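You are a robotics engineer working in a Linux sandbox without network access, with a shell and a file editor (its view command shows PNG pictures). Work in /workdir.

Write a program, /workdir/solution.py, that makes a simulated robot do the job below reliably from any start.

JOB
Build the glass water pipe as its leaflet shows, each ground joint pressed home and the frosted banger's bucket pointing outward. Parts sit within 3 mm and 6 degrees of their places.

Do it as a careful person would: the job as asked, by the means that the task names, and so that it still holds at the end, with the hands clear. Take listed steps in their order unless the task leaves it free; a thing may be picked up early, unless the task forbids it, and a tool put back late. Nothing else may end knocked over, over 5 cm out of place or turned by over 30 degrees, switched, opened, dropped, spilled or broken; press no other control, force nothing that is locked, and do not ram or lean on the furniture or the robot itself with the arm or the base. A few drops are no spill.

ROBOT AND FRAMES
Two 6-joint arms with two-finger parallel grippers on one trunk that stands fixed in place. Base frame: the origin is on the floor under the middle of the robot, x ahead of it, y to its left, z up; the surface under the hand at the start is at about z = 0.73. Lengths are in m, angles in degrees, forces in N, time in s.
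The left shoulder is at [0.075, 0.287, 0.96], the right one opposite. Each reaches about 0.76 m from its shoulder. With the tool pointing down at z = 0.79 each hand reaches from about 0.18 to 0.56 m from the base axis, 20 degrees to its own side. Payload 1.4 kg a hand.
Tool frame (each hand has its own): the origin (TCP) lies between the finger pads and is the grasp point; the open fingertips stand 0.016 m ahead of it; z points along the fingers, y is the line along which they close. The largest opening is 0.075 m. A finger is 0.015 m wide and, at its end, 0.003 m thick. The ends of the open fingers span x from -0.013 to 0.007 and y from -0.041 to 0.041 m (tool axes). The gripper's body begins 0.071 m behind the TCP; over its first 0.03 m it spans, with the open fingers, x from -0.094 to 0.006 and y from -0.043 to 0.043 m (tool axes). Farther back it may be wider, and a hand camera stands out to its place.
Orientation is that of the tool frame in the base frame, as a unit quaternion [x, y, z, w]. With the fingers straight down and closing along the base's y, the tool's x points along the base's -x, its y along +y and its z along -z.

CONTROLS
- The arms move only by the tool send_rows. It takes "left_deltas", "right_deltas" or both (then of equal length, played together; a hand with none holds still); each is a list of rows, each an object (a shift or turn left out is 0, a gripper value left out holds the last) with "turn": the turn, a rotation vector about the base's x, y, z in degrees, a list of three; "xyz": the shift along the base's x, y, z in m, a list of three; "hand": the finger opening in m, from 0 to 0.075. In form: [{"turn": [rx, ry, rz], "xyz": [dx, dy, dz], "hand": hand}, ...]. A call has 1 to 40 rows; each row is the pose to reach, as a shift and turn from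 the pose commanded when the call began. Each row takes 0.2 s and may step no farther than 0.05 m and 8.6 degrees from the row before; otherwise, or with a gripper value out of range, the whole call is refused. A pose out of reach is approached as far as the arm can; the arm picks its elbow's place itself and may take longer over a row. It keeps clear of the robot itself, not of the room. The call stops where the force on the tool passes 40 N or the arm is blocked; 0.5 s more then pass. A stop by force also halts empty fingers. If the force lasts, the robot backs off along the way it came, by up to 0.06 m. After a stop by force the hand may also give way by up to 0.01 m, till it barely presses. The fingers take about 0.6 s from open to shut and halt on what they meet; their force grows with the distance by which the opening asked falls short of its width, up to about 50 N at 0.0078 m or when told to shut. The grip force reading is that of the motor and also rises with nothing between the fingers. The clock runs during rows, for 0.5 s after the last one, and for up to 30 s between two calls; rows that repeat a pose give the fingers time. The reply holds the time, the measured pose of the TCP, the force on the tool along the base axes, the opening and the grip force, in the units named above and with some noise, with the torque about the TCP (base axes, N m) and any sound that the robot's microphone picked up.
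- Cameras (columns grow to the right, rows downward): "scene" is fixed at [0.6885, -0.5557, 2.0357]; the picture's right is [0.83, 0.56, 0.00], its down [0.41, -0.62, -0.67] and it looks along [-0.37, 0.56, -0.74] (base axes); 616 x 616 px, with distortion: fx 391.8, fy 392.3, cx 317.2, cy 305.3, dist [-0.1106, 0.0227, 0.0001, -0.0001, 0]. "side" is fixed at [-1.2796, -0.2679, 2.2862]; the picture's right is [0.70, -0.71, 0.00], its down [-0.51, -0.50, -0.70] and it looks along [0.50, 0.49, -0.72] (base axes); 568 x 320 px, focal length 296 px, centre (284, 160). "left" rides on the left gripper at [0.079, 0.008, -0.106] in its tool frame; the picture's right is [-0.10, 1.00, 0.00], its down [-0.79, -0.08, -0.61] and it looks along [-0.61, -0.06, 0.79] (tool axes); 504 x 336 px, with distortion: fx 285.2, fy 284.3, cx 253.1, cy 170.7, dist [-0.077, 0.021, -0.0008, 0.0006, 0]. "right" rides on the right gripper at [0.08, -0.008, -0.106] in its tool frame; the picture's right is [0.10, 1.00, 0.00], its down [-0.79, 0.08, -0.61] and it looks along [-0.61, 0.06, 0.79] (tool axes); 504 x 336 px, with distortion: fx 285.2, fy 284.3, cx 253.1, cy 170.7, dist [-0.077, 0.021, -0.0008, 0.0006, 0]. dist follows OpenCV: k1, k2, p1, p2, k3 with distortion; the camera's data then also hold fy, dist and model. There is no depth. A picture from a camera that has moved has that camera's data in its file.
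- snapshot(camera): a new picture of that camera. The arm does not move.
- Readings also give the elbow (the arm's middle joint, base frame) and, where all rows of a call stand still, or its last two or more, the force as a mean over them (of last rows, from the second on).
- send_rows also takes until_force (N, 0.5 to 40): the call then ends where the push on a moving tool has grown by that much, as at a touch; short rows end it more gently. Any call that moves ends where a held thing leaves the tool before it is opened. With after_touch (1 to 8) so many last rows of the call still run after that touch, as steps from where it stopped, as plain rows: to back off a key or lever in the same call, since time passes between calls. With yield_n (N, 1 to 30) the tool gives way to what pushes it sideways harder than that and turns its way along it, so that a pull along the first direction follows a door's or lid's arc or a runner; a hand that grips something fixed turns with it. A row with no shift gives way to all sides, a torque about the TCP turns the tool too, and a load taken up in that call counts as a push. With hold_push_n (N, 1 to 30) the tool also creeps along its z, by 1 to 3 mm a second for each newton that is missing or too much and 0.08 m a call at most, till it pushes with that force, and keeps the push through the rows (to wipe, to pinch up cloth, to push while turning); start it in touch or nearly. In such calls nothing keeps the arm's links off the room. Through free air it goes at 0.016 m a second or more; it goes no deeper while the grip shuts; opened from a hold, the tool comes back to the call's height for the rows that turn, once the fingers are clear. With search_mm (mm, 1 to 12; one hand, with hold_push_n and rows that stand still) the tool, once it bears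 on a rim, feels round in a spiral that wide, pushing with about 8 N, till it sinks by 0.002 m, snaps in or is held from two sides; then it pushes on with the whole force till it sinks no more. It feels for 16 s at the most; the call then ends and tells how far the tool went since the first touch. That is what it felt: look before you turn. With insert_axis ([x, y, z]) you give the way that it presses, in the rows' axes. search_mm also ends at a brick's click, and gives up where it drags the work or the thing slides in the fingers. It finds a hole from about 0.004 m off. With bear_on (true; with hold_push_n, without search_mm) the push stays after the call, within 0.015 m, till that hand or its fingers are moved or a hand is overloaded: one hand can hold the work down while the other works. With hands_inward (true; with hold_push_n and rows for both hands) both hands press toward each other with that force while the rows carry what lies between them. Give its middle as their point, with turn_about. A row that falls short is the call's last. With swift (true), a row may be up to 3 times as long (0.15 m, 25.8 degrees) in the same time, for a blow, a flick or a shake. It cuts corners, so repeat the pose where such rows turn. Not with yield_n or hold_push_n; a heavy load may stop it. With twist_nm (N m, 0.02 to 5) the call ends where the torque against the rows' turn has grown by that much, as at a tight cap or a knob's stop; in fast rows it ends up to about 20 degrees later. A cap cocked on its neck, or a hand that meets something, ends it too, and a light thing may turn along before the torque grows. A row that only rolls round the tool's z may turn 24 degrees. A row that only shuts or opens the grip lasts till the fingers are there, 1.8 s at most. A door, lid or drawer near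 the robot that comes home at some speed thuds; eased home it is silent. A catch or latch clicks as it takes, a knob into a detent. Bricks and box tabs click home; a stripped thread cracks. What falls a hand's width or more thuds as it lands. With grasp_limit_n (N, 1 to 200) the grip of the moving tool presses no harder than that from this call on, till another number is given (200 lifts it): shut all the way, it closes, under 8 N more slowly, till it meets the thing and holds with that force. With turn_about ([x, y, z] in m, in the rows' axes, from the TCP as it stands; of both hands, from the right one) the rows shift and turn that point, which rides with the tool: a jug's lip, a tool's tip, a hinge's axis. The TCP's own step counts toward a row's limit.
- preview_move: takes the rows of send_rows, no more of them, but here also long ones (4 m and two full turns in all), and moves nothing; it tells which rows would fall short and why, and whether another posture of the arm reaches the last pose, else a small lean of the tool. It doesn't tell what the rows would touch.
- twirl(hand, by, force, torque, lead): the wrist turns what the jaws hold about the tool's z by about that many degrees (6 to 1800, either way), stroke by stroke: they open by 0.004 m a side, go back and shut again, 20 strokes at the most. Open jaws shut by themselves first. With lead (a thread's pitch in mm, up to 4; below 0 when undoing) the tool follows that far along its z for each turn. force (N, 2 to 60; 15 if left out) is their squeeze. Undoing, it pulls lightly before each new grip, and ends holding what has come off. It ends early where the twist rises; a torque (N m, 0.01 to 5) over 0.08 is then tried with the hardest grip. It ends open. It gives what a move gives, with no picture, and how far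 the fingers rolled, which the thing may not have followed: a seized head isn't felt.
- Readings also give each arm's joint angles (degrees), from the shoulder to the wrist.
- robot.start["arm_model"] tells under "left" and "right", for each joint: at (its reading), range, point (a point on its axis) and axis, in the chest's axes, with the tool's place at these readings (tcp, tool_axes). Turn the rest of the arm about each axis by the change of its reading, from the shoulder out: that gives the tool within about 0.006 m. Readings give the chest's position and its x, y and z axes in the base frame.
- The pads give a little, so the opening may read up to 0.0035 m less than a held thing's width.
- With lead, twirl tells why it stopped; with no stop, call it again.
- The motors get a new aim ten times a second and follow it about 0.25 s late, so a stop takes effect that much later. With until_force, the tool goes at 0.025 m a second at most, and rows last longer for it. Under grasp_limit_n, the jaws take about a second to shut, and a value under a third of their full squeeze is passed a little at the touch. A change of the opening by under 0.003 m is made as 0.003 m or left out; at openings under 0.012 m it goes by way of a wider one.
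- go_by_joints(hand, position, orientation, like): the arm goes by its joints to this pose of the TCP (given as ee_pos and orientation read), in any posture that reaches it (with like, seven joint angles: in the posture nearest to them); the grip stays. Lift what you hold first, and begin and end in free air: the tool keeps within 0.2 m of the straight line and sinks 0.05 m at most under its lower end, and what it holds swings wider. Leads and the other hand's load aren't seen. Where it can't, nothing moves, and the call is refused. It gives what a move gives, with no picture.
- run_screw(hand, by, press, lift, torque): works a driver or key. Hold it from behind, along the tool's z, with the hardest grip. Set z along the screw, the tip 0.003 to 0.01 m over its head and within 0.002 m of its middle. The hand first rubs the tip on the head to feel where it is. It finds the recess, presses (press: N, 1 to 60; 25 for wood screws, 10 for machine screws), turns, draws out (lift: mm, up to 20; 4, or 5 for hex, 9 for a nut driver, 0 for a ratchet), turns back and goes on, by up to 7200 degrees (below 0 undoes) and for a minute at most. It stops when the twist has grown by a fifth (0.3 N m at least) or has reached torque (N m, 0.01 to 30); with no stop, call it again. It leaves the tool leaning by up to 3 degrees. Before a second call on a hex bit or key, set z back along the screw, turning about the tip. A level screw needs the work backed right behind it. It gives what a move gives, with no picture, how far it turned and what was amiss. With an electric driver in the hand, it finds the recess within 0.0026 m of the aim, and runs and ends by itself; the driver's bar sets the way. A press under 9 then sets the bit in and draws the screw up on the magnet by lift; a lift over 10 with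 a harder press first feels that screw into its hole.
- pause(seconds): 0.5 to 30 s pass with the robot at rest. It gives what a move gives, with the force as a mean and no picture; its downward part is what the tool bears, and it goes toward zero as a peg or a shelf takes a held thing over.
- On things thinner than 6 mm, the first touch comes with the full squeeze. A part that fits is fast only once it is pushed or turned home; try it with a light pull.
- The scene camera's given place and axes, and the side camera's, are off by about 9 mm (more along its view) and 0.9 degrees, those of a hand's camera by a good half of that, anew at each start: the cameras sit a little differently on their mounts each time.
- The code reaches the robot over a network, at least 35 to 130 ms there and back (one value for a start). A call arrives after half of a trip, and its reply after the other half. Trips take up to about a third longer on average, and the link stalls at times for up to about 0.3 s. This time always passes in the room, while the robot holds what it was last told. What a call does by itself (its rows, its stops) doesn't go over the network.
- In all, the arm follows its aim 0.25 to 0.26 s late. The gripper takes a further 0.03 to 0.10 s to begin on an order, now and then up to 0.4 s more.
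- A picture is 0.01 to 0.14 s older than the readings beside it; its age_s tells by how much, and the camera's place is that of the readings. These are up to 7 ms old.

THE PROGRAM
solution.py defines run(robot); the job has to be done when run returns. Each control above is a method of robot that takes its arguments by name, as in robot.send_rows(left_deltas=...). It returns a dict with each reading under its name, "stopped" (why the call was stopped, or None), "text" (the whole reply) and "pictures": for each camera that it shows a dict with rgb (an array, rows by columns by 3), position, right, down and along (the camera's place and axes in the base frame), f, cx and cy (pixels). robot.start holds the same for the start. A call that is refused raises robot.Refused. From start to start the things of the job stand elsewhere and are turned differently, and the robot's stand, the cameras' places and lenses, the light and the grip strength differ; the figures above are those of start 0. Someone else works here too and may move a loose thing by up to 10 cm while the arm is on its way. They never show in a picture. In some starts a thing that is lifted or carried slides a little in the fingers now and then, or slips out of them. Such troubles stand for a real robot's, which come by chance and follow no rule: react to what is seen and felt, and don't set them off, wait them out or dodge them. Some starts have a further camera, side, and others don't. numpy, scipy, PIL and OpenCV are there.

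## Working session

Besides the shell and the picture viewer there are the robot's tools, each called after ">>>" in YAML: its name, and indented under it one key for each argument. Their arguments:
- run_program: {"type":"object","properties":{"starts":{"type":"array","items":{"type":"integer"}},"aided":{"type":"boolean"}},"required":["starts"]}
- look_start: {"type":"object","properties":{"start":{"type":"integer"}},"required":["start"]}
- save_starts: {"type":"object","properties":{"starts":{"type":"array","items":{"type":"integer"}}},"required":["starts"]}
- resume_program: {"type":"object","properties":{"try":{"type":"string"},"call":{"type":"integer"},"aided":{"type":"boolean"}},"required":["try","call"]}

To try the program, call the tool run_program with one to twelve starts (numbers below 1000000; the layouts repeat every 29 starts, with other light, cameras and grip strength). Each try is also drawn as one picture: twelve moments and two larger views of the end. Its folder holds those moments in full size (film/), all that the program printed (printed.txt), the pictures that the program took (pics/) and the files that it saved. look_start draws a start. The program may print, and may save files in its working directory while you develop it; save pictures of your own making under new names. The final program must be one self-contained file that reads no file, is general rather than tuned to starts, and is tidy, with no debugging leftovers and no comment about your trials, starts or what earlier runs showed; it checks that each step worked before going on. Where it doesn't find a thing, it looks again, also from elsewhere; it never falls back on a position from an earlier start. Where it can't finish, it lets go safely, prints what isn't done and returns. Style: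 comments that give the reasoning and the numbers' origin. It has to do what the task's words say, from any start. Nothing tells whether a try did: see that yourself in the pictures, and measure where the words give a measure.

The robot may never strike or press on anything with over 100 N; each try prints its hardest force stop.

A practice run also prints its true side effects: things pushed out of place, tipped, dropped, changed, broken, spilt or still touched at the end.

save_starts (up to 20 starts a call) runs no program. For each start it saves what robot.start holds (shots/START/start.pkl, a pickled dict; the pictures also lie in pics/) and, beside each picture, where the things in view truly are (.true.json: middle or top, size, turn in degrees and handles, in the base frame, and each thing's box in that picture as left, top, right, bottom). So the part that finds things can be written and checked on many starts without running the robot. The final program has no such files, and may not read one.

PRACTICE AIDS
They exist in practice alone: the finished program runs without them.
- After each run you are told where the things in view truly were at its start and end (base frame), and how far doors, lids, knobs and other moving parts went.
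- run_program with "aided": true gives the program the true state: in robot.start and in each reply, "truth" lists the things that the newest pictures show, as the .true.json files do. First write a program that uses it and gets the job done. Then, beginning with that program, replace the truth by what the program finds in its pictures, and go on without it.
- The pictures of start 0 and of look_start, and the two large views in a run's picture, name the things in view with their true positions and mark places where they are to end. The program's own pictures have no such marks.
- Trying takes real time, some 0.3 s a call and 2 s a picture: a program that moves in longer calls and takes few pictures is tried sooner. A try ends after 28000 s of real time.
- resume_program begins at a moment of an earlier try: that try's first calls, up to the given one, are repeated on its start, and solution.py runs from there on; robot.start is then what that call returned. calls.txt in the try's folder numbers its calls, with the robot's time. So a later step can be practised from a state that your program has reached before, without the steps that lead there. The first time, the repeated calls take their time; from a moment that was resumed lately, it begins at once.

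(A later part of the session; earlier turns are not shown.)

View /workdir/runs/029_start6036/film.png

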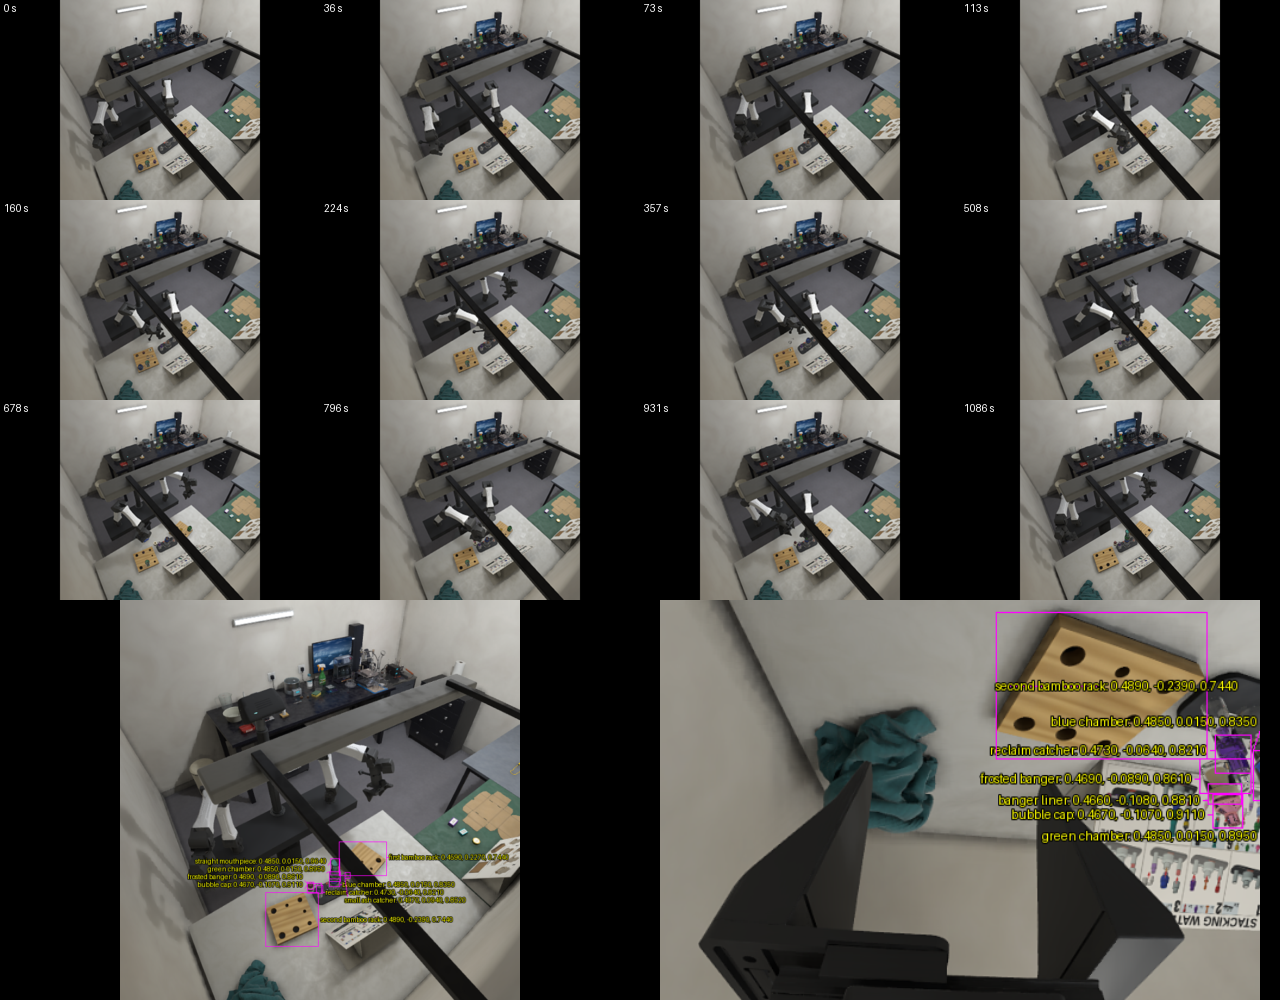

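>>> resume_program:
  try: "029_start6036"
  call: 302
  aided: true

```text
start 6036: the program ran to its end; ended at 457 s after 1 calls; force stops 0; side effects: pipe banger is still touched; picture: runs/030_start6036/film.png
truly, at the start (base frame, m): honeycomb diffuser middle [0.408, 0.209, 0.757], turned -88.0 degrees; honeycomb diffuser middle [0.418, -0.293, 0.757], turned -102.0 degrees; banger liner middle [0.447, -0.16, 0.752], turned -102.0 degrees; bubble cap middle [0.433, -0.226, 0.771], turned -102.0 degrees; bowl lid middle [0.405, 0.277, 0.764], turned -88.0 degrees; long downstem middle [0.532, 0.214, 0.774], turned -88.0 degrees; reclaim catcher middle [0.568, -0.187, 0.771], turned -102.0 degrees; blue chamber middle [0.539, -0.319, 0.778], turned -102.0 degrees; small ash catcher middle [0.529, 0.282, 0.777], turned -88.0 degrees; frosted banger middle [0.503, -0.197, 0.765], turned -102.0 degrees; short downstem middle [0.491, 0.435, 0.741], turned 162.0 degrees; green chamber middle [0.527, 0.35, 0.778], turned -88.0 degrees; round bowl middle [0.467, 0.279, 0.762], turned -88.0 degrees; straight mouthpiece middle [0.554, -0.253, 0.787], turned -102.0 degrees; pipe base middle [0.498, 0.02, 0.772], turned -90.0 degrees; first bamboo rack middle [0.467, 0.279, 0.744], turned -88.0 degrees
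truly, at the end (base frame, m): honeycomb diffuser middle [0.499, 0.02, 0.81], turned -117.0 degrees; honeycomb diffuser middle [0.418, -0.293, 0.757], turned -102.0 degrees; banger liner middle [0.447, -0.16, 0.752], turned -102.0 degrees; bubble cap middle [0.433, -0.226, 0.771], turned -102.0 degrees; bowl lid middle [0.405, 0.277, 0.764], turned -88.0 degrees; long downstem middle [0.498, 0.1, 0.793], turned -109.0 degrees; reclaim catcher middle [0.498, -0.06, 0.821], turned -64.0 degrees; blue chamber middle [0.498, 0.02, 0.835], turned -118.0 degrees; small ash catcher middle [0.498, 0.1, 0.852], turned -106.0 degrees; frosted banger middle [0.498, -0.085, 0.861], turned -90.0 degrees; short downstem middle [0.491, 0.435, 0.741], turned 162.0 degrees; green chamber middle [0.527, 0.35, 0.778], turned -88.0 degrees; round bowl middle [0.467, 0.279, 0.762], turned -88.0 degrees; straight mouthpiece middle [0.554, -0.253, 0.787], turned -102.0 degrees; pipe base middle [0.498, 0.02, 0.772], turned -90.0 degrees; second bamboo rack middle [0.493, -0.24, 0.744], turned -102.0 degrees
clock: 457.0
left_ee_pos: [0.4943, -0.0821, 0.8879]
left_orientation: [0.689, 0.634, -0.123, 0.329]
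left_contact_force: [-3.8, 2.9, 13.1]
left_torque: [0.01, -0.08, 0.01]
left_opening: 0.0101
left_finger_force: 41.7
left_joint angles: [39.3, 44.8, 0.0, 70.3, 27.5, 71.6, -49.2]
left_elbow: [0.2191, 0.1699, 1.147]
left hand out of reach, approached as far as the arm can: row 10 (row 10: the arm would meet the other arm; short by 0.005 m and 1.0 degrees)
right_ee_pos: [0.3956, -0.061, 0.8899]
right_orientation: [0.042, 0.84, 0.018, 0.541]
right_contact_force: [0.1, 0.1, 0.7]
right_torque: [-0.01, 0.01, -0.03]
right_opening: 0.075
right_finger_force: 0.0
right_joint angles: [49.6, 11.4, 0.0, 137.0, -22.8, 134.6, 31.4]
right_elbow: [0.107, -0.245, 1.219]
left joints allow a turn about the tool's z of: [0.0, -170.0]
chest position: [-0.0001, 0.0001, 0.9602]
chest axes: [[1.0, 0.0, 0.0003], [0.0, 1.0, -0.0001], [-0.0003, 0.0001, 1.0]]
heard: snap
banger liner None None 0
blue chamber None None 0
frosted banger None None 0
pipe base None None 0
second bamboo rack None None 0
honeycomb diffuser None None 0
honeycomb diffuser None None 0
banger liner None None 0
bubble cap None None 0
bowl lid None None 0
long downstem None None 0
reclaim catcher None None 0
blue chamber None None 0
small ash catcher None None 0
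frosted banger None None 0
short downstem None None 82
green chamber None None 0
round bowl None None 0
straight mouthpiece None None 0
pipe base None None 0
second bamboo rack None None 0
```

```bash
cd /workdir && cat > solution.py <<'E'
def run(robot):
    print(robot.start['text'])
    r=robot.snapshot(camera='scene')
    r=robot.snapshot(camera='left')
    r=robot.snapshot(camera='side') if 'side' in robot.start.get('pictures',{}) else None
E
python3 - <<'E'
import json,glob,numpy as np
d='/workdir/runs/029_start6036'
snaps=[int(l.split()[0]) for l in open(d+'/calls.txt') if 'snapshot' in l]
fs=[f for f in sorted(glob.glob(d+'/pics/*.json'),key=lambda f:int(f.split('/')[-1].split('_')[0])) if not f.split('/')[-1].startswith('000')]
for f,c in zip(fs,snaps):
    if 392<=c<=424:
        j=json.load(open(f));print(c,f.split('/')[-1],np.round(j['position'],3),np.round(j['along'],2),np.round(j['right'],2))
E
ls runs/030_start6036 runs/029_start6036
```

```text
392 438_left.json [0.362 0.15  0.829] [-0.14 -0.98  0.11] [ 0.99 -0.14 -0.05]
393 439_right.json [ 0.334 -0.172  0.984] [ 0.81  0.51 -0.28] [-0.53  0.85  0.  ]
396 442_left.json [0.298 0.573 0.837] [ 0.67 -0.48 -0.57] [ 0.51  0.85 -0.13]
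398 444_left.json [0.454 0.372 0.889] [ 0.02  0.55 -0.84] [-0.93 -0.29 -0.21]
402 449_left.json [0.334 0.503 0.837] [ 0.67 -0.38 -0.64] [ 0.28  0.92 -0.26]
407 454_left.json [0.401 0.472 0.827] [ 0.82 -0.3  -0.49] [0.38 0.92 0.08]
411 458_left.json [0.394 0.472 0.82 ] [ 0.82 -0.3  -0.49] [0.38 0.92 0.07]
416 463_left.json [0.39  0.473 0.864] [ 0.83 -0.3  -0.48] [0.38 0.92 0.07]
421 469_left.json [ 0.32  -0.039  0.848] [-0.04 -0.9  -0.43] [ 1.   -0.06  0.03]
424 472_left.json [ 0.32  -0.049  0.844] [-0.03 -0.85 -0.52] [ 1.   -0.07  0.05]
runs/029_start6036:
calls.txt
film
film.png
pics
printed.txt
solution.py

runs/030_start6036:
calls.txt
film
film.png
pics
printed.txt
solution.py
```

>>> resume_program:
  try: "029_start6036"
  call: 417
  aided: true

```text
start 6036: the program ran to its end; ended at 634 s after 2 calls; force stops 1, the hardest at 45 N; side effects: pipe rack is still touched; pipe stem is still touched; picture: runs/031_start6036/film.png
truly, at the start (base frame, m): honeycomb diffuser middle [0.408, 0.209, 0.757], turned -88.0 degrees; honeycomb diffuser middle [0.418, -0.293, 0.757], turned -102.0 degrees; banger liner middle [0.447, -0.16, 0.752], turned -102.0 degrees; bubble cap middle [0.433, -0.226, 0.771], turned -102.0 degrees; bowl lid middle [0.405, 0.277, 0.764], turned -88.0 degrees; long downstem middle [0.532, 0.214, 0.774], turned -88.0 degrees; reclaim catcher middle [0.568, -0.187, 0.771], turned -102.0 degrees; blue chamber middle [0.539, -0.319, 0.778], turned -102.0 degrees; small ash catcher middle [0.529, 0.282, 0.777], turned -88.0 degrees; frosted banger middle [0.503, -0.197, 0.765], turned -102.0 degrees; short downstem middle [0.491, 0.435, 0.741], turned 162.0 degrees; green chamber middle [0.527, 0.35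, 0.778], turned -88.0 degrees; round bowl middle [0.467, 0.279, 0.762], turned -88.0 degrees; straight mouthpiece middle [0.554, -0.253, 0.787], turned -102.0 degrees; pipe base middle [0.498, 0.02, 0.772], turned -90.0 degrees; first bamboo rack middle [0.467, 0.279, 0.744], turned -88.0 degrees
truly, at the end (base frame, m): honeycomb diffuser middle [0.484, 0.014, 0.871], turned -100.0 degrees; banger liner middle [0.466, -0.108, 0.881], turned -125.0 degrees; bubble cap middle [0.428, -0.227, 0.771], turned -101.0 degrees; bowl lid middle [0.399, 0.214, 0.764], turned -39.0 degrees; long downstem middle [0.497, 0.094, 0.793], turned -118.0 degrees; reclaim catcher middle [0.473, -0.064, 0.821], turned -72.0 degrees; blue chamber middle [0.485, 0.015, 0.835], turned -127.0 degrees; small ash catcher middle [0.497, 0.094, 0.852], turned -115.0 degrees; frosted banger middle [0.469, -0.088, 0.861], turned -99.0 degrees; short downstem middle [0.364, 0.243, 0.771], turned -165.0 degrees; green chamber middle [0.504, 0.307, 0.778], turned -77.0 degrees; round bowl middle [0.458, 0.227, 0.762], turned -78.0 degrees; straight mouthpiece middle [0.55, -0.25, 0.787], turned -101.0 degrees; first bamboo rack middle [0.459, 0.227, 0.744], turned -78.0 degrees; pipe base middle [0.485, 0.015, 0.772], turned -99.0 degrees; second bamboo rack middle [0.489, -0.239, 0.744], turned -101.0 degrees
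clock: 633.4
left_ee_pos: [0.3671, 0.2192, 0.7759]
left_orientation: [0.623, 0.775, 0.023, 0.107]
left_contact_force: [-0.6, 0.3, 4.1]
left_torque: [0.05, -0.03, 0.01]
left_opening: 0.0219
left_finger_force: 38.7
left_joint angles: [20.8, 22.0, 0.0, 130.1, 15.4, 88.8, -56.7]
left_elbow: [0.1711, 0.2579, 1.205]
right_ee_pos: [0.2945, -0.4302, 1.0224]
right_orientation: [0.03, 0.976, 0.006, 0.215]
right_contact_force: [0.4, 0.3, 0.0]
right_torque: [-0.01, 0.0, -0.02]
right_opening: 0.0467
right_finger_force: 0.0
right_joint angles: [-32.9, -11.4, 0.0, 105.6, 64.5, 76.9, -27.0]
right_elbow: [0.033, -0.283, 1.219]
left joints allow a turn about the tool's z of: [60.0, -180.0]
chest position: [0.0001, -0.0001, 0.9602]
chest axes: [[1.0, -0.0001, 0.0], [0.0001, 1.0, 0.0], [0.0, 0.0, 1.0]]
stops so far: 1, the hardest at 45 N
stopped in row 17 (left hand): the force on the tool passed its limit at 45 N (the readings are from after the stop); the commanded pose is now the measured one
```

```bash
cd /workdir && cp old/final_b.py solution.py && cat t_route.py; echo ------; sed -n 1,150p src/50_world.py
```

```text
"""t_route.py run n part : plan and route from the state before call n"""
from devload import *
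R=load(sys.argv[1]);rec=R['rec'];w=World();n=int(sys.argv[2]);restore(w,rec[n-1]['before'] if n<=len(rec) else R['end']);P=Planner(w)
if os.environ.get("PARK"):
    for a in w.arms.values(): a.set_read(PARK[a.side])
p=w.bodies[sys.argv[3]]
def why(arm,pose,op):
    out={'all':P.room(arm,pose[None],op)[0],'no other arm':P.room(arm,pose[None],op,sweep=())[0]}
    for b in w.known_bodies():
        r=P.room(arm,pose[None],op,ignore=[b])[0]
        if r>out['all']+1e-4: out['without '+b.name]=r
    return {k:round(float(v)*1e3,1) for k,v in out.items()},'margin %.1f'%(joint_margin(arm.reading_at(pose))/DEG)
print({a.name:np.round(a.pose[:3,3],3) for a in w.arms.values()},p.name,np.round(p.centre,3),getattr(p.parent,'name',None))
if isinstance(p.parent,Arm):
    arm=p.parent;print('here',why(arm,arm.pose,arm.opening));g=eval(sys.argv[4]);print('goal',why(arm,g,arm.opening),P.route(arm,g,-.002) is not None)
else:
    m=P.next_move(p,SPARE,0) or P.next_move(p,LEAST_SPARE,0);arm=m.arm;g=backed_off(p.pose@m.grip);op=max(arm.opening,m.width+m.spare)
    print(arm.name,m.merit,m.to_seat,'op',op,'here',why(arm,arm.pose,op),'goal',np.round(g[:3,3],3),why(arm,g,op),why(arm,g,m.width+m.spare),[P.route(arm,g,-.002) is not None for _ in range(4)])
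------
# ----------------------------------------------------------------------------- the gripper

# Camera in the tool's frame as the robot reports it: shift and rotation vector.
MOUNT = {1: (0.0794, 0.0077, -0.107, -0.4967, -0.5474, 1.6014), -1: (0.0797, -0.0077, -0.106, -0.5333, -0.484, 1.4153)}
# Edges of the left gripper's fingers that its camera sees against the background, triangulated
# from pictures at several openings: finger (sign of y), outward direction, corners in mm with y
# counted from that finger's face. The right gripper is the mirror image.
FINGER_EDGES = [
    (-1, (0, -1, 0), [(8.2, -1.7, 9.7), (8.2, -5.2, -10.5), (8.3, -6.1, -15.9), (8.5, -17.2, -42.9),
                      (8.4, -23.1, -56.4), (8.2, -23.2, -63.2)]),
    (1, (0, 1, 0), [(8.0, 2.2, 9.9), (8.1, 5.2, -7.8), (7.7, 6.8, -14.8), (6.6, 22.0, -48.5), (6.6, 23.0, -53.1),
                    (6.2, 23.4, -66.1)]),
    (-1, (0, 1, 0), [(5.5, -0.3, 14.9), (-6.4, -0.1, 13.9)]),
    (1, (0, -1, 0), [(6.7, 0.1, 14.1), (-6.1, 0.2, 15.2)]),
    (-1, (0, 1, 0), [(-8.9, -0.1, 9.8), (-17.4, -0.1, 0.2), (-30.1, -0.9, -13.9), (-46.8, -2.0, -32.3),
                     (-53.2, -2.4, -39.9)]),
    (1, (0, -1, 0), [(-9.4, 0.1, 9.9), (-17.4, 0.0, 0.1), (-29.5, 0.8, -13.3), (-43.3, 1.8, -28.3)]),
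    (1, (0, 0, 1), [(8.3, -29.4, -65.9), (8.2, -13.3, -65.8)])]
# Cross-sections of a finger in mm: place along z, x of its far edge, thickness.
FINGER_SECTIONS = [(14.5, -6.5, 1.4), (-14, -30, 6), (-52, -63, 22.5), (-71, -90, 23.3)]
FINGER = [[(x, y, z) for z, far, thick in pair for x, y in ((8, 0), (8, thick), (far, 0), (far, thick * 0.8))]
          for pair in zip(FINGER_SECTIONS, FINGER_SECTIONS[1:])]
FINGERS = {sign: [Block(OTHER, np.array(piece) * (1, sign, 1)) for piece in FINGER] for sign in (-1, 1)}
HAND_BODY = [box(OTHER, (-94, 8), (-43, 43), (-92, -65)), rod(OTHER, (-44, 0, -92), (-44, 0, -200), 33)]
HAND_CAMERA = [box(OTHER, (0, 70), (-8, 8), (-130, -115)), box(OTHER, (65, 105), (-26, 26), (-135, -100))]
WRIST_MOTOR = 0.075  # it stands out along the fifth joint's axis
LINKS = [[rod(OTHER, (0, 0, -25), (0, 0, reach / MM + 25), 38)] for reach in (UPPER_ARM, FOREARM, WRIST_LINK, WRIST_MOTOR)]
PLATFORM = [box(OTHER, (-80, 160), (-410, 410), (820, 910))]


def hand_spheres():
    """The gripper as spheres in the tool's frame: middles when shut, radii, and the way (along y) that each opens."""
    z, far, thick = np.array(FINGER_SECTIONS[::-1]).T
    spheres = []
    for at in np.r_[15.5, 11, 5, -2, -9, -17, -27, -38, -50, -62]:
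        edge, wall = np.interp(at, z, far) - 1, np.interp(at, z, thick) + 0.5
        spheres += [(x, sign * y, at, 0, sign) for x in np.linspace(8, edge, 2 + int((8 - edge) / 13))
                    for y in (0, wall) for sign in (-1, 1)]
    spheres += [(x, y, -82, 14, 0) for x in np.linspace(-84, -3, 5) for y in np.linspace(-36, 36, 4)]
    spheres += [(-44, 0, at, 40, 0) for at in (-115, -140, -166)]
    spheres += [(x, 0, -122, 10, 0) for x in (10, 35, 60)] + [(85, y, -114, 21, 0) for y in (-8, 8)]
    spheres = np.array(spheres)
    return spheres[:, :3] * MM, spheres[:, 3] * MM, spheres[:, 4]


HAND_POINTS, HAND_RADII, HAND_OPENS = hand_spheres()


def hand_points(poses, opening):
    """The spheres' middles for a stack of tool poses, with one opening or one for each."""
    spread = np.multiply.outer(opening / 2, HAND_OPENS)[..., None] * poses[:, None, :3, 1]
    return carry(poses, HAND_POINTS) + spread


# ----------------------------------------------------------------------------- what is where

class Body:
    """A rigid thing. Its pose is kept relative to what bears it: a rack, the part below or a hand."""

    def __init__(self, name, solids, first):
        self.name, self.solids, self.states = name, solids, slice(first, first + 6)
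        self.parent, self.local, self.missed = None, None, False
        self.round = len(solids) == 1 and isinstance(solids[0], Lathe)
        self.looks = sorted({solid.look for solid in solids})
        self.skin = np.concatenate([carry(solid.pose, solid.skin()) for solid in solids])
        self.middle = (self.skin.min(0) + self.skin.max(0)) / 2
        self.radius = length(self.skin - self.middle).max()

    @property
    def known(self):
        return self.local is not None and (self.parent is None or self.parent.known)

    @property
    def lost(self):
        """A thing that was missed at its place stays an obstacle there until it is found again."""
        return self.local is None or self.missed or self.parent is not None and self.parent.lost

    @property
    def pose(self):
        return self.local if self.parent is None else self.parent.pose @ self.local

    @property
    def centre(self):
        return carry(self.pose, self.middle)

    def rides_on(self, body):
        return self is body or isinstance(self.parent, Body) and self.parent.rides_on(body)

    def sensitivity(self, size):
        """How the body moves in the world with each of the estimated states."""
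        out = np.zeros((6, size)) if self.parent is None else self.parent.sensitivity(size)
        out[:, self.states] = adjoint(self.pose)
        return out

    def save(self):
        return self.local

    def restore(self, saved, step):
        self.local = None if saved is None else saved @ nudge(step)


class Arm:
    """An arm's readings and the errors in them: the camera's seat (6), the joints' zeros (6),
    the place of the whole arm (6) and the play that each joint happens to sit in (6)."""
    known, lost = True, False
    # Standard deviations. Together they make up the millimetres and 2 to 6 degrees by which the readings are off.
    PLAY = np.array([0.15, 0.08, 0.1, 0.15, 0.2, 0.2]) * DEG
    SPREAD = np.r_[np.array([3.5, 3.5, 5.5]) * MM, [0.35 * DEG] * 3, [0.45 * DEG] * 3, [2 * DEG] * 3, [1 * MM] * 3,
                   [0.12 * DEG] * 3, PLAY]

    def __init__(self, name, side, first):
        self.name, self.side, self.states = name, side, slice(first, first + 24)
        self.errors, self.shoulder = np.zeros(24), frame(SHOULDER[side])
        self.for_zeros, self.for_sag = calibration(side)
        self.q = self.q_seen = self.read = self.reported_mount = self.opening = None

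    def set_read(self, pose):
        self.read, self.q = pose, joints_for(self.side, pose)
        self.restore(self.errors, 0)

    def save(self):
        return self.errors

    def restore(self, saved, step):
        self.errors = saved + step
        camera, zeros, place, play = self.errors.reshape(4, 6)
        self.mount, self.slack = nudge(np.array(MOUNT[self.side])) @ nudge(camera), zeros + play
        self.stand = self.shoulder @ nudge(self.for_zeros @ zeros + self.for_sag + place) @ inverse(self.shoulder)
        self.pose, self.points, self.axes = self.placed(self.q)

    def placed(self, q):
        """Like forward: where the arm truly is when it reads q."""
        tool, points, axes = forward(self.side, q + self.slack + sag(q))
        return self.stand @ tool, carry(self.stand, points), axes @ self.stand[:3, :3].T

    def reading_at(self, pose):
        """The joint angles that the arm reads when its tool truly is at pose."""
        q = joints_for(self.side, inverse(self.stand) @ pose) - self.slack
        return q - sag(q)

    def hand(self):
        """The gripper as groups of solids with their poses."""
        fingers = [(FINGERS[sign], self.pose @ frame((0, sign * self.opening / 2, 0))) for sign in (-1, 1)]
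        return fingers + [(HAND_BODY, self.pose)]

    def whole(self):
        ways = np.r_[np.diff(self.points[1:5], axis=0), self.side * self.axes[4:5]]
        links = [(solids, frame(start, swing(UP, unit(way)))) for solids, start, way in zip(LINKS, self.points[1:], ways)]
        return self.hand() + [(HAND_CAMERA, self.pose)] + links
```

```bash
cd /workdir && cat src/20_kin.py; sed -n 1,60p t_plan.py; cat fromrun.py | head -40
```

```text
# ----------------------------------------------------------------------------- the arms
# Joint ranges and link lengths are those of robot.start["arm_model"], turned back to zero angles.
# side is 1 for the left arm and -1 for the right one, its mirror image.

JOINT_LOW = np.array([-148, -88, 2, -88, 2, -118]) * DEG
JOINT_HIGH = np.array([173, 118, 175, 88, 178, 118]) * DEG
ELBOW_STRAIGHT = np.arctan2(0.06, 0.245)
UPPER_ARM, FOREARM, WRIST_LINK, TOOL_LENGTH, TOOL_OFFSET = 0.264, np.hypot(0.06, 0.245), 0.074, 0.1663, 0.044
# Per N m, what each joint gives beyond its reading: fitted to where the hand cameras find themselves in many postures.
GIVE = np.array([0, 0.044, 0.05, 0.36, 0.88, 0]) * DEG
# N m per radian with which each joint follows its aim: the force reading over the joints' lag while pressing.
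STIFFNESS = np.array([80, 80, 80, 10, 10, 10])
MOST_LAG = 12 * DEG  # from about 13 degrees between a joint and its aim, the arm counts as blocked
SHOULDER = {side: np.array([0.06, 0.3 * side, 0.96]) for side in (1, -1)}


def arm_plane(yaw):
    """The level directions along and across the upright plane in which the arm folds."""
    c, s = np.cos(yaw), np.sin(yaw)
    return np.stack([c, s, 0 * c], -1), np.stack([-s, c, 0 * c], -1)


def leaning(angle, first, second):
    return np.cos(angle)[..., None] * first + np.sin(angle)[..., None] * second


def forward(side, q):
    """Tool pose, and a point on each joint's axis with its direction."""
    q1, q2, q3, q4, q5, q6 = np.moveaxis(q, -1, 0)
    out, across = arm_plane(-side * q1)
    link, hinge = leaning(q2 + q3 + q4, UP, out), leaning(q2 + q3 + q4, out, -UP)
    z = leaning(q5, -side * across, link)
    x = leaning(-side * q6, hinge, np.cross(z, hinge))
    shoulder = SHOULDER[side] + 0.02 * out
    elbow = shoulder + UPPER_ARM * leaning(q2, UP, out)
    fourth = elbow + FOREARM * leaning(q2 + q3 - ELBOW_STRAIGHT, UP, out)
    wrist = fourth + WRIST_LINK * link
    tool = frame(wrist + TOOL_OFFSET * x + TOOL_LENGTH * z, np.stack([x, np.cross(z, x), z], -1))
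    points = np.stack([shoulder - 0.02 * out, shoulder, elbow, fourth, wrist, wrist + 0.035 * z], -2)
    return tool, points, np.stack([0 * out - side * UP, across, across, across, -side * hinge, -side * z], -2)


def joints_for(side, pose):
    """Joint angles, elbow up, for a tool pose; out of reach the elbow comes out overstretched."""
    x, z = pose[..., :3, 0], pose[..., :3, 2]
    wrist = pose[..., :3, 3] - TOOL_OFFSET * x - TOOL_LENGTH * z - SHOULDER[side]
    out, across = arm_plane(heading(wrist))
    lean = np.arctan2((z * out).sum(-1), z[..., 2]) % (2 * np.pi)
    reach = (wrist * out).sum(-1) - WRIST_LINK * np.sin(lean) - 0.02
    rise = wrist[..., 2] - WRIST_LINK * np.cos(lean)
    cosine = (reach ** 2 + rise ** 2 - UPPER_ARM ** 2 - FOREARM ** 2) / (2 * UPPER_ARM * FOREARM)
    bend = np.where(cosine <= 1, np.arccos(np.clip(cosine, -1, 1)), 1 - cosine)
    q2 = np.arctan2(reach, rise) - np.arctan2(FOREARM * np.sin(bend), UPPER_ARM + FOREARM * np.cos(bend))
    q3 = bend + ELBOW_STRAIGHT
    hinge = leaning(lean, out, -UP)
    roll = np.arctan2((x * np.cross(z, hinge)).sum(-1), (x * hinge).sum(-1))
    return np.stack([-side * heading(wrist), q2, q3, lean - q2 - q3, angle_between(z, -side * across), -side * roll], -1)


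def joint_margin(q):
    """How far, as an angle, the nearest joint is from its stop. The elbow counts half from straight,
    where a few degrees give next to no further reach, and stops short of folding onto the trunk.
    The fifth joint keeps away from its ends, where the fourth and sixth line up."""
    elbow, fifth = q[..., 2], q[..., 4]
    return np.minimum.reduce([np.minimum(q - JOINT_LOW, JOINT_HIGH - q).min(-1), 150 * DEG - elbow,
                              (elbow - ELBOW_STRAIGHT) / 2 - 5 * DEG, 75 * DEG - abs(fifth - 90 * DEG)])


def sag(q):
    """By how much each joint gives under the arm's weight: the torque in N m, from rough masses, times GIVE."""
    _, q2, q3, q4, q5, _ = np.moveaxis(q, -1, 0)
    fourth = np.sin(q2 + q3 + q4) * (1.125 + 0.59 * np.sin(q5))
    third = fourth + 5.07 * np.sin(q2 + q3 - ELBOW_STRAIGHT)
    return GIVE * np.stack([0 * q2, third + 8.29 * np.sin(q2), third, fourth, -0.59 * np.cos(q5) * np.cos(q2 + q3 + q4), 0 * q2], -1)


def lag_per_newton(points, axes, through):
    """By how much each joint has to be aimed past its place for a push straight down through a point."""
    return (np.cross(axes, through - points) @ -UP) * (1 / STIFFNESS + GIVE)


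def calibration(side):
    """The readings are right, on average, for a tool that points down in the middle of its workspace. An error in a
    joint thus comes with a small motion of the whole arm about its shoulder that makes up for it there.
    Gives that motion for each joint's error, and for the sag."""
    places = np.transpose(combinations((0.34, 0.49), (0.2 * side, 0.43 * side), (0.89, 1.07)))
    q = joints_for(side, frame(places, tool_axes(0.0, 0.0)))
    _, points, axes = forward(side, q)
    by_joint = np.cross(axes, places[:, None] - points).swapaxes(1, 2)
    undo = -np.linalg.pinv(np.concatenate([np.c_[np.eye(3), skew(SHOULDER[side] - place)] for place in places]))
    return undo @ by_joint.reshape(-1, 6), undo @ (by_joint @ sag(q)[..., None]).ravel()


"""t_plan.py seed trials [parts] : can the planner bring a dropped part to its seat? (ideal execution)"""
from devload import *
rng=np.random.default_rng(int(sys.argv[1]));w=World();P=Planner(w)
sts=[load(f)[0]['state'] for f in sorted(glob.glob('data/018_*.pkl'))[:5]]
def f(T): return '%d/%d'%(heading(-T[:3,0]+T[:3,2])/DEG,angle_between(T[:3,2],-UP)/DEG*np.sign(-T[2,0]))
def stable(p): return [r for k,r in enumerate(rest_poses(p)) if (not os.environ.get('ROLL') or abs(r[2,2])<(.9 if p.round else .1) and k<4) and (P.steadiness(p,r)>(12 if abs(r[2,2])>.9 else 4)*DEG if p.round else k<6)]
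def scene(n,rest):
    restore(w,sts[rng.integers(len(sts))]);p=w.bodies[n]
    for m in SEATS:
        b=w.bodies[m];w.put(b,w.racks[SLOTS[m][0]],w.racks[SLOTS[m][0]].pose@slot_pose(m),0*LYING)
    for m in SEATS:
        if m==n: break
        w.put(w.bodies[m],w.bodies[SEATS[m][0]],w.seat(w.bodies[m]),0*LYING)
    a,b=p.centre,w.seat(p)[:3,3]
    while True:
        xy=(a+(b-a)*rng.random()*.6+rng.normal(size=3)*.06)*(1,1,0);on=any(clearance_from(RACK,r.pose,(xy+(TABLE_Z+.02)*UP)[None])[0]<=0 for r in w.racks.values())
        T=upright(xy+(TABLE_Z+on*RACK_TOP)*UP,rng.uniform(-3.14,3.14))@rest
        if not(on and os.environ.get('ROLL')) and xy[0]>w.bench[0,3]-.24 and min(clearance_from(b.solids,b.pose,carry(T,p.skin)+.0006*UP).min() for b in w.known_bodies() if b is not p)>.0003: break
    if os.environ.get('ROLL') and not on:
        gap=lambda T:min(clearance_from(b.solids,b.pose,carry(T,p.skin)+.0006*UP).min() for b in w.known_bodies() if b is not p)
        for k in range(200):
            d=unit(np.cross(T[:3,2],UP)*rng.choice((-1,1))) if abs(T[2,2])<.9 else unit(rng.normal(size=3)*(1,1,0))
            for s in np.arange(0,.12,.001):
                if gap(shifted(T,d*s))<.0012: w.put(p,None,shifted(T,d*s),0*LYING);return p,on
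            return scene(n,rest)
    w.put(p,None,T,0*LYING);return p,on
if __name__=='__main__':
  for n in sys.argv[3:] or [n for n in SEATS if n!='second diffuser']:
    for rest in stable(w.bodies[n]):
        out='%s rest %d:'%(n,np.arccos(rest[2,2])/DEG);T=0
        for trial in range(int(sys.argv[2])):
            p,on=scene(n,rest);out+='  '+'TR'[on];gap=min(clearance_from(b.solids,b.pose,carry(p.pose,p.skin)).min() for b in w.known_bodies() if b is not p and not(on and b.solids is RACK))
            for k in range(5):
                t=time.process_time();m=P.next_move(p,SPARE,k) or P.next_move(p,LEAST_SPARE,k);T=max(T,time.process_time()-t)
                t=time.process_time();st=m is None and P.stroke(p)
                if st:
                    d=(st[2]-st[1])[:3,3];d=unit(d);out+='>shove%d(%.0fs)'%(heading(d)/DEG,time.process_time()-t);pts=carry(p.pose,p.skin)
                    w.put(p,None,shifted(p.pose,d*(.018+min(.03,((p.centre-pts)@d).max()))),0*LYING);continue
                if m is None: out+=' NONE(gap %d, %.2f %.2f)'%(gap*1e3,*p.centre[:2]);break
                done=m.to_seat and(p.round or angle_between(m.goal[:3,1],w.base.pose[:3,1])<.1)
                out+='>'+'t'*(m.spare<SPARE)+'%s%.0f'%('S' if done else 'spun' if m.to_seat else '%d:'%(angle_between(m.goal[:3,2],UP)/DEG),m.merit)
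                if done: break
                g=m.goal
                if .7<g[2,2]<.999 and p.round and any(abs(r[2,2]-g[2,2])<.01 for r in rest_poses(p))==False: g=frame(np.r_[g[:2,3],TABLE_Z])
                w.put(p,w.bodies[SEATS[n][0]] if m.to_seat else None,g,0*LYING)
        print(out,' (%.0fs)'%T,flush=True)
"""run with truth logged -> data/*.pkl (states after the fit; parts that disagree with the truth are put right or masked)"""
from devload import *
class Dark(View):
    def chance(s,look,pixels): return np.clip(sample(s.darkness,pixels),0,1) if look==BLACK else super().chance(look,pixels)
def offset(w,truth,p,skip=None):
    m=[(truth_misfit(b,t,b.pose)[:3],length(b.centre-p)) for b in w.bodies.values() if not b.lost and b is not skip and b.name not in('leaflet','bowl lid') and not isinstance(b.parent,Arm) for t in[truth_of(b,truth)] if t]
    m=[x for x in sorted(m,key=lambda x:x[1]) if length(x[0])<.007][:5]
    return np.median([x[0] for x in m],0) if len(m)>1 else None
def repair(w,b,t,off,views):
    c=np.array(t['centre'])-off;tilt=t['tilt']*DEG;mid=true_middle(b);parent=b.parent if b.known and b.parent and not b.parent.lost else None
    if not b.round:
        if not b.known: return False
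        m=truth_misfit(b,t,b.pose)
        if length(m[:3]-off)>.007 or abs(m[3:]).max(initial=0)>.013: return False
        t2=dict(t,centre=c,foot_top_z=list(np.array(t['foot_top_z'])-off[2]));w.covariance[:]=0;w.put(b,parent,b.pose,(2,2,2,4,4,4))
        for _ in range(2):
            C=w.covariance.copy();truth_update(w,[b],[t2])
            if _==0: w.covariance=C
        w.fit(views,[b]);m=truth_misfit(b,t,b.pose)
        return length(m[:3]-off)<.0016 and abs(angle_between(b.pose[:3,2],UP)-tilt)<2.5*DEG and w.agreement(views,b)>.15
    heads=np.arange(0,360,30 if t['tilt']<25 else 10)*DEG if t['tilt']>1 and t['tilt']<179 else [0.]
    poses=[frame(c-A@mid,A) for A in turn(np.outer(heads,UP))@turn((0,tilt,0))]
    W=[Window(w,v,b,c) for v in views];vals=[likeness(W,T) for T in poses];T=poses[int(np.argmax(vals))]
    if t['tilt']>2 and max(vals)<.3: return False
    w.covariance[:]=0;w.put(b,parent,T,(.45,.45,.45,1.5,1.5,1.5) if t['tilt']<25 else (.45,.45,.45,3,3,3));w.fit(views,[b])
    if length(truth_misfit(b,t,b.pose)[:3]-off)>.0013 or abs(angle_between(b.pose[:3,2],UP)-tilt)>2.5*DEG: w.put(b,parent,T,0*LYING)
    return t['tilt']<=2 or w.agreement(views,b)>.45
def convert(run):
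    R=load(run);SH=shots(R);rec=R['rec'];w=World();D=[];seen=[];why=dict(dup=0,ok=0,early=0,fixed=0,masked=0);i=0
    while i<len(rec):
        if rec[i]['call']!='snapshot': i+=1;continue
        j=i
        while j<len(rec) and rec[j]['call']=='snapshot': j+=1
        group=rec[i:j];i=j
        st=rec[j]['before'] if j<len(rec) else R['end'];restore(w,st);truth=[t for x in group for t in x['r']['truth']]
        if not all(b.known for b in(w.base,*w.racks.values(),w.bodies['leaflet'])): why['early']+=1;continue
        fresh=[]
        for e in group:
            side=1 if 'left' in e['pics'] else -1;cam=w.arms[side].camera
            key=(side,cam,tuple(None if b.parent is None else b.parent.name for b in w.bodies.values()),np.array([b.centre if isinstance(b.parent,Arm) else np.zeros(3) for b in w.bodies.values()]))
```

```bash
cd /workdir && cat devload.py | head -40; export OMP_NUM_THREADS=1 OPENBLAS_NUM_THREADS=1; cat > t_low.py <<'E'
"""rebuild 6036 at call 416 and see which routes come out"""
from devload import *
import json
w=World();P=Planner(w)
R=load('026_start5040');restore(w,R['rec'][400]['before'])
for a in w.arms.values(): a.restore(np.zeros(24),0)
print('base',np.round(w.base.pose,3),np.round(w.racks[1].pose,3),np.round(w.bench,3),np.round(w.bodies['leaflet'].pose,3))
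d=np.array([.498,.02,TABLE_Z])-w.base.pose[:3,3]
w.put(w.base,None,upright((.498,.02,TABLE_Z),0.),0*LYING);w.bench=shifted(w.bench,d*(1,1,0));w.put(w.bodies['leaflet'],None,shifted(w.bodies['leaflet'].pose,d*(1,1,0)),0*LYING)
w.put(w.racks[1],None,upright((.467,.279,TABLE_Z),2*DEG),0*LYING);w.put(w.racks[-1],None,upright((.493,-.24,TABLE_Z),-12*DEG),0*LYING)
for m in SEATS: b=w.bodies[m];b.missed=False;w.put(b,w.racks[SLOTS[m][0]],w.racks[SLOTS[m][0]].pose@slot_pose(m),0*LYING)
for m in list(SEATS)[:8]: w.put(w.bodies[m],w.bodies[SEATS[m][0]],w.seat(w.bodies[m]),0*LYING)
j=json.load(open('runs/029_start6036/pics/463_left.json'));cam=frame(j['position'],np.c_[j['right'],j['down'],j['along']])
arm=w.arms[1];read=cam@inverse(nudge(np.array(MOUNT[1])));arm.set_read(read);arm.opening=.0219;w.arms[-1].set_read(PARK[-1]);w.arms[-1].opening=.0467
print('tool',np.round(arm.pose,3),np.round(arm.q/DEG))
p=w.bodies['short downstem'];ax=np.array([np.cos(-18*DEG)*.99,np.sin(-18*DEG)*.99,.14]);A=swing(UP,unit(ax))
off=arm.pose[:3,3]-unit(ax)*.052
w.put(p,arm,frame(off,A),0*LYING);print('part centre',p.centre)
print('room here',P.room(arm,arm.pose[None],arm.opening))
worths=P.seat_worths(p)
for trial in range(int(sys.argv[1])):
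    g=P.put_down(p);goal=shifted(g@inverse(p.local),.03*UP);legs=P.route(arm,goal,-.002)
    if legs is None: print('none');continue
    zs=[arm.placed(a)[0][:,2,3] for a,_ in legs]
    print(np.round(goal[:3,3],3),np.round(arm.reading_at(goal)/DEG),'legs',[('%d:%.0f..%.0f'%(len(r),r.min()*1e3,np.median(r)*1e3),'z%.3f'%z.min()) for (_,r),z in zip(legs,zs)])
E
python3 t_low.py 12
```

```text
import pickle,sys,glob,os,subprocess,time
_src=''.join(open(f).read() for f in sorted(glob.glob('/workdir/src/[0-9]*.py')))
open('/tmp/lib_%d.py'%os.getpid(),'w').write(_src)
exec(compile(_src,'/tmp/lib_%d.py'%os.getpid(),'exec'))
for _f in('devtruth.py','devrec.py'): exec(compile(open('/workdir/'+_f).read(),_f,'exec'))
from mont import mont
def load(run):
    p=glob.glob('/workdir/runs/%03d_*/rec.pkl'%run)[0] if isinstance(run,int) else run if run.endswith('.pkl') else '/workdir/runs/%s/rec.pkl'%run
    return pickle.load(open(p,'rb'))
def pic(e):
    c,p=next(iter(e['pics'].items()));p=dict(p);p['rgb']=cv2.imdecode(np.frombuffer(p['rgb'],np.uint8),1);return c,p
def restore(w,st):
    for s,a in w.arms.items():
        d=st['arms'][s];a.errors=d['errors']*('version' in st) if 'pose' not in d else np.zeros(24);a.opening=d['opening'];a.set_read(d['read'])
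        if 'pose' in d: a.pose,a.mount=d['pose'],d['mount']
    nodes={n.name:n for n in w.nodes}
    if st['bodies']['base'][1] is not None: w.bench=frame(st['bodies']['base'][1][:3,3])
    for b in w.bodies.values(): b.parent=b.local=None;b.missed=False
    for n,(p,l,*m) in st['bodies'].items():
        if n in w.bodies: b=w.bodies[n];b.parent=None if p is None else nodes[p];b.local=l;b.missed=bool(m and m[0])
PALETTE=np.array([(0,0,0),(200,200,200),(40,140,200),(90,60,60),(255,255,120),(0,0,255),(255,60,0),(0,160,0),(160,200,0),(200,0,130),(0,120,255),(0,255,255),(180,100,255),(120,120,120),(200,255,255)]+[(255,255,255)]*241,'u1')
def overlay(w,v,bodies=None,S=3,crop=None,spacing=3,flip=True,seg=False):
    im=cv2.resize(v.rgb[...,::-1],None,fx=S,fy=S,interpolation=cv2.INTER_CUBIC)
    im=np.clip(im.astype('f')*200/np.percentile(im,90),0,255).astype('u1')
    if seg: im=cv2.resize((np.moveaxis(v.chances,0,2)@PALETTE[:15]).astype('u1'),im.shape[1::-1])
    P,u,n,l,o=w.outlines(v,bodies or [b for b in w.bodies.values() if not b.lost],spacing)
    if len(u):
        ok=v.edges(u,n,l,2)[1]>0
        for x,k in zip((u+.5)*S-.5,ok): cv2.circle(im,(int(x[0]*16),int(x[1]*16)),10,(0,255,255) if k else (255,0,255),-1,cv2.LINE_AA,4)
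    if crop is not None:
        c,r=crop;c=np.clip((np.array(c)*S).astype(int),r*S,np.array(im.shape[1::-1])-r*S);im=im[c[1]-r*S:c[1]+r*S,c[0]-r*S:c[0]+r*S]
    return np.ascontiguousarray(im[::-1,::-1]) if flip else im
def shots(R): return [e for e in R['rec'] if e['call']=='snapshot']
class Bare(View):
    def __init__(s,arm,picture):
        global segment
        k=segment;segment=lambda rgb:np.zeros((15,1,1),"f")
        try: super().__init__(arm,picture)
        finally: segment=k
def view_of(w,e,cls=None):
base [[ 1.    -0.001  0.     0.449]
 [ 0.001  1.    -0.    -0.029]
 [-0.     0.     1.     0.73 ]
 [ 0.     0.     0.     1.   ]] [[ 1.    -0.002  0.     0.444]
 [ 0.002  1.     0.     0.256]
 [-0.    -0.     1.     0.73 ]
 [ 0.     0.     0.     1.   ]] [[ 1.     0.     0.     0.449]
 [ 0.     1.     0.    -0.029]
 [ 0.     0.     1.     0.73 ]
 [ 0.     0.     0.     1.   ]] [[ 0.997  0.074  0.     0.712]
 [-0.074  0.997  0.    -0.12 ]
 [ 0.     0.     1.     0.73 ]
 [ 0.     0.     0.     1.   ]]
tool [[-0.872  0.293  0.392  0.498]
 [ 0.28   0.956 -0.09   0.433]
 [-0.401  0.031 -0.916  0.798]
 [ 0.     0.     0.     1.   ]] [-18.  40.  94.  25.  78. -34.]
part centre [0.47944262 0.43901688 0.79517215]
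room here [0.035]
none
none
[0.333 0.201 0.773] [ 13.  33. 115.  44.  64. -79.] legs [('10:35..35', 'z0.798'), ('37:35..35', 'z0.837'), ('13:24..35', 'z0.773')]
none
none
none
none
none
none
none
[0.325 0.2   0.773] [ 13.  30. 120.  38.  62. -70.] legs [('16:35..35', 'z0.798'), ('30:31..35', 'z0.817'), ('11:29..33', 'z0.773')]
[0.325 0.138 0.773] [ 24.  33. 114.  39.  62. -66.] legs [('16:35..35', 'z0.798'), ('36:34..35', 'z0.817'), ('10:21..33', 'z0.773')]
```

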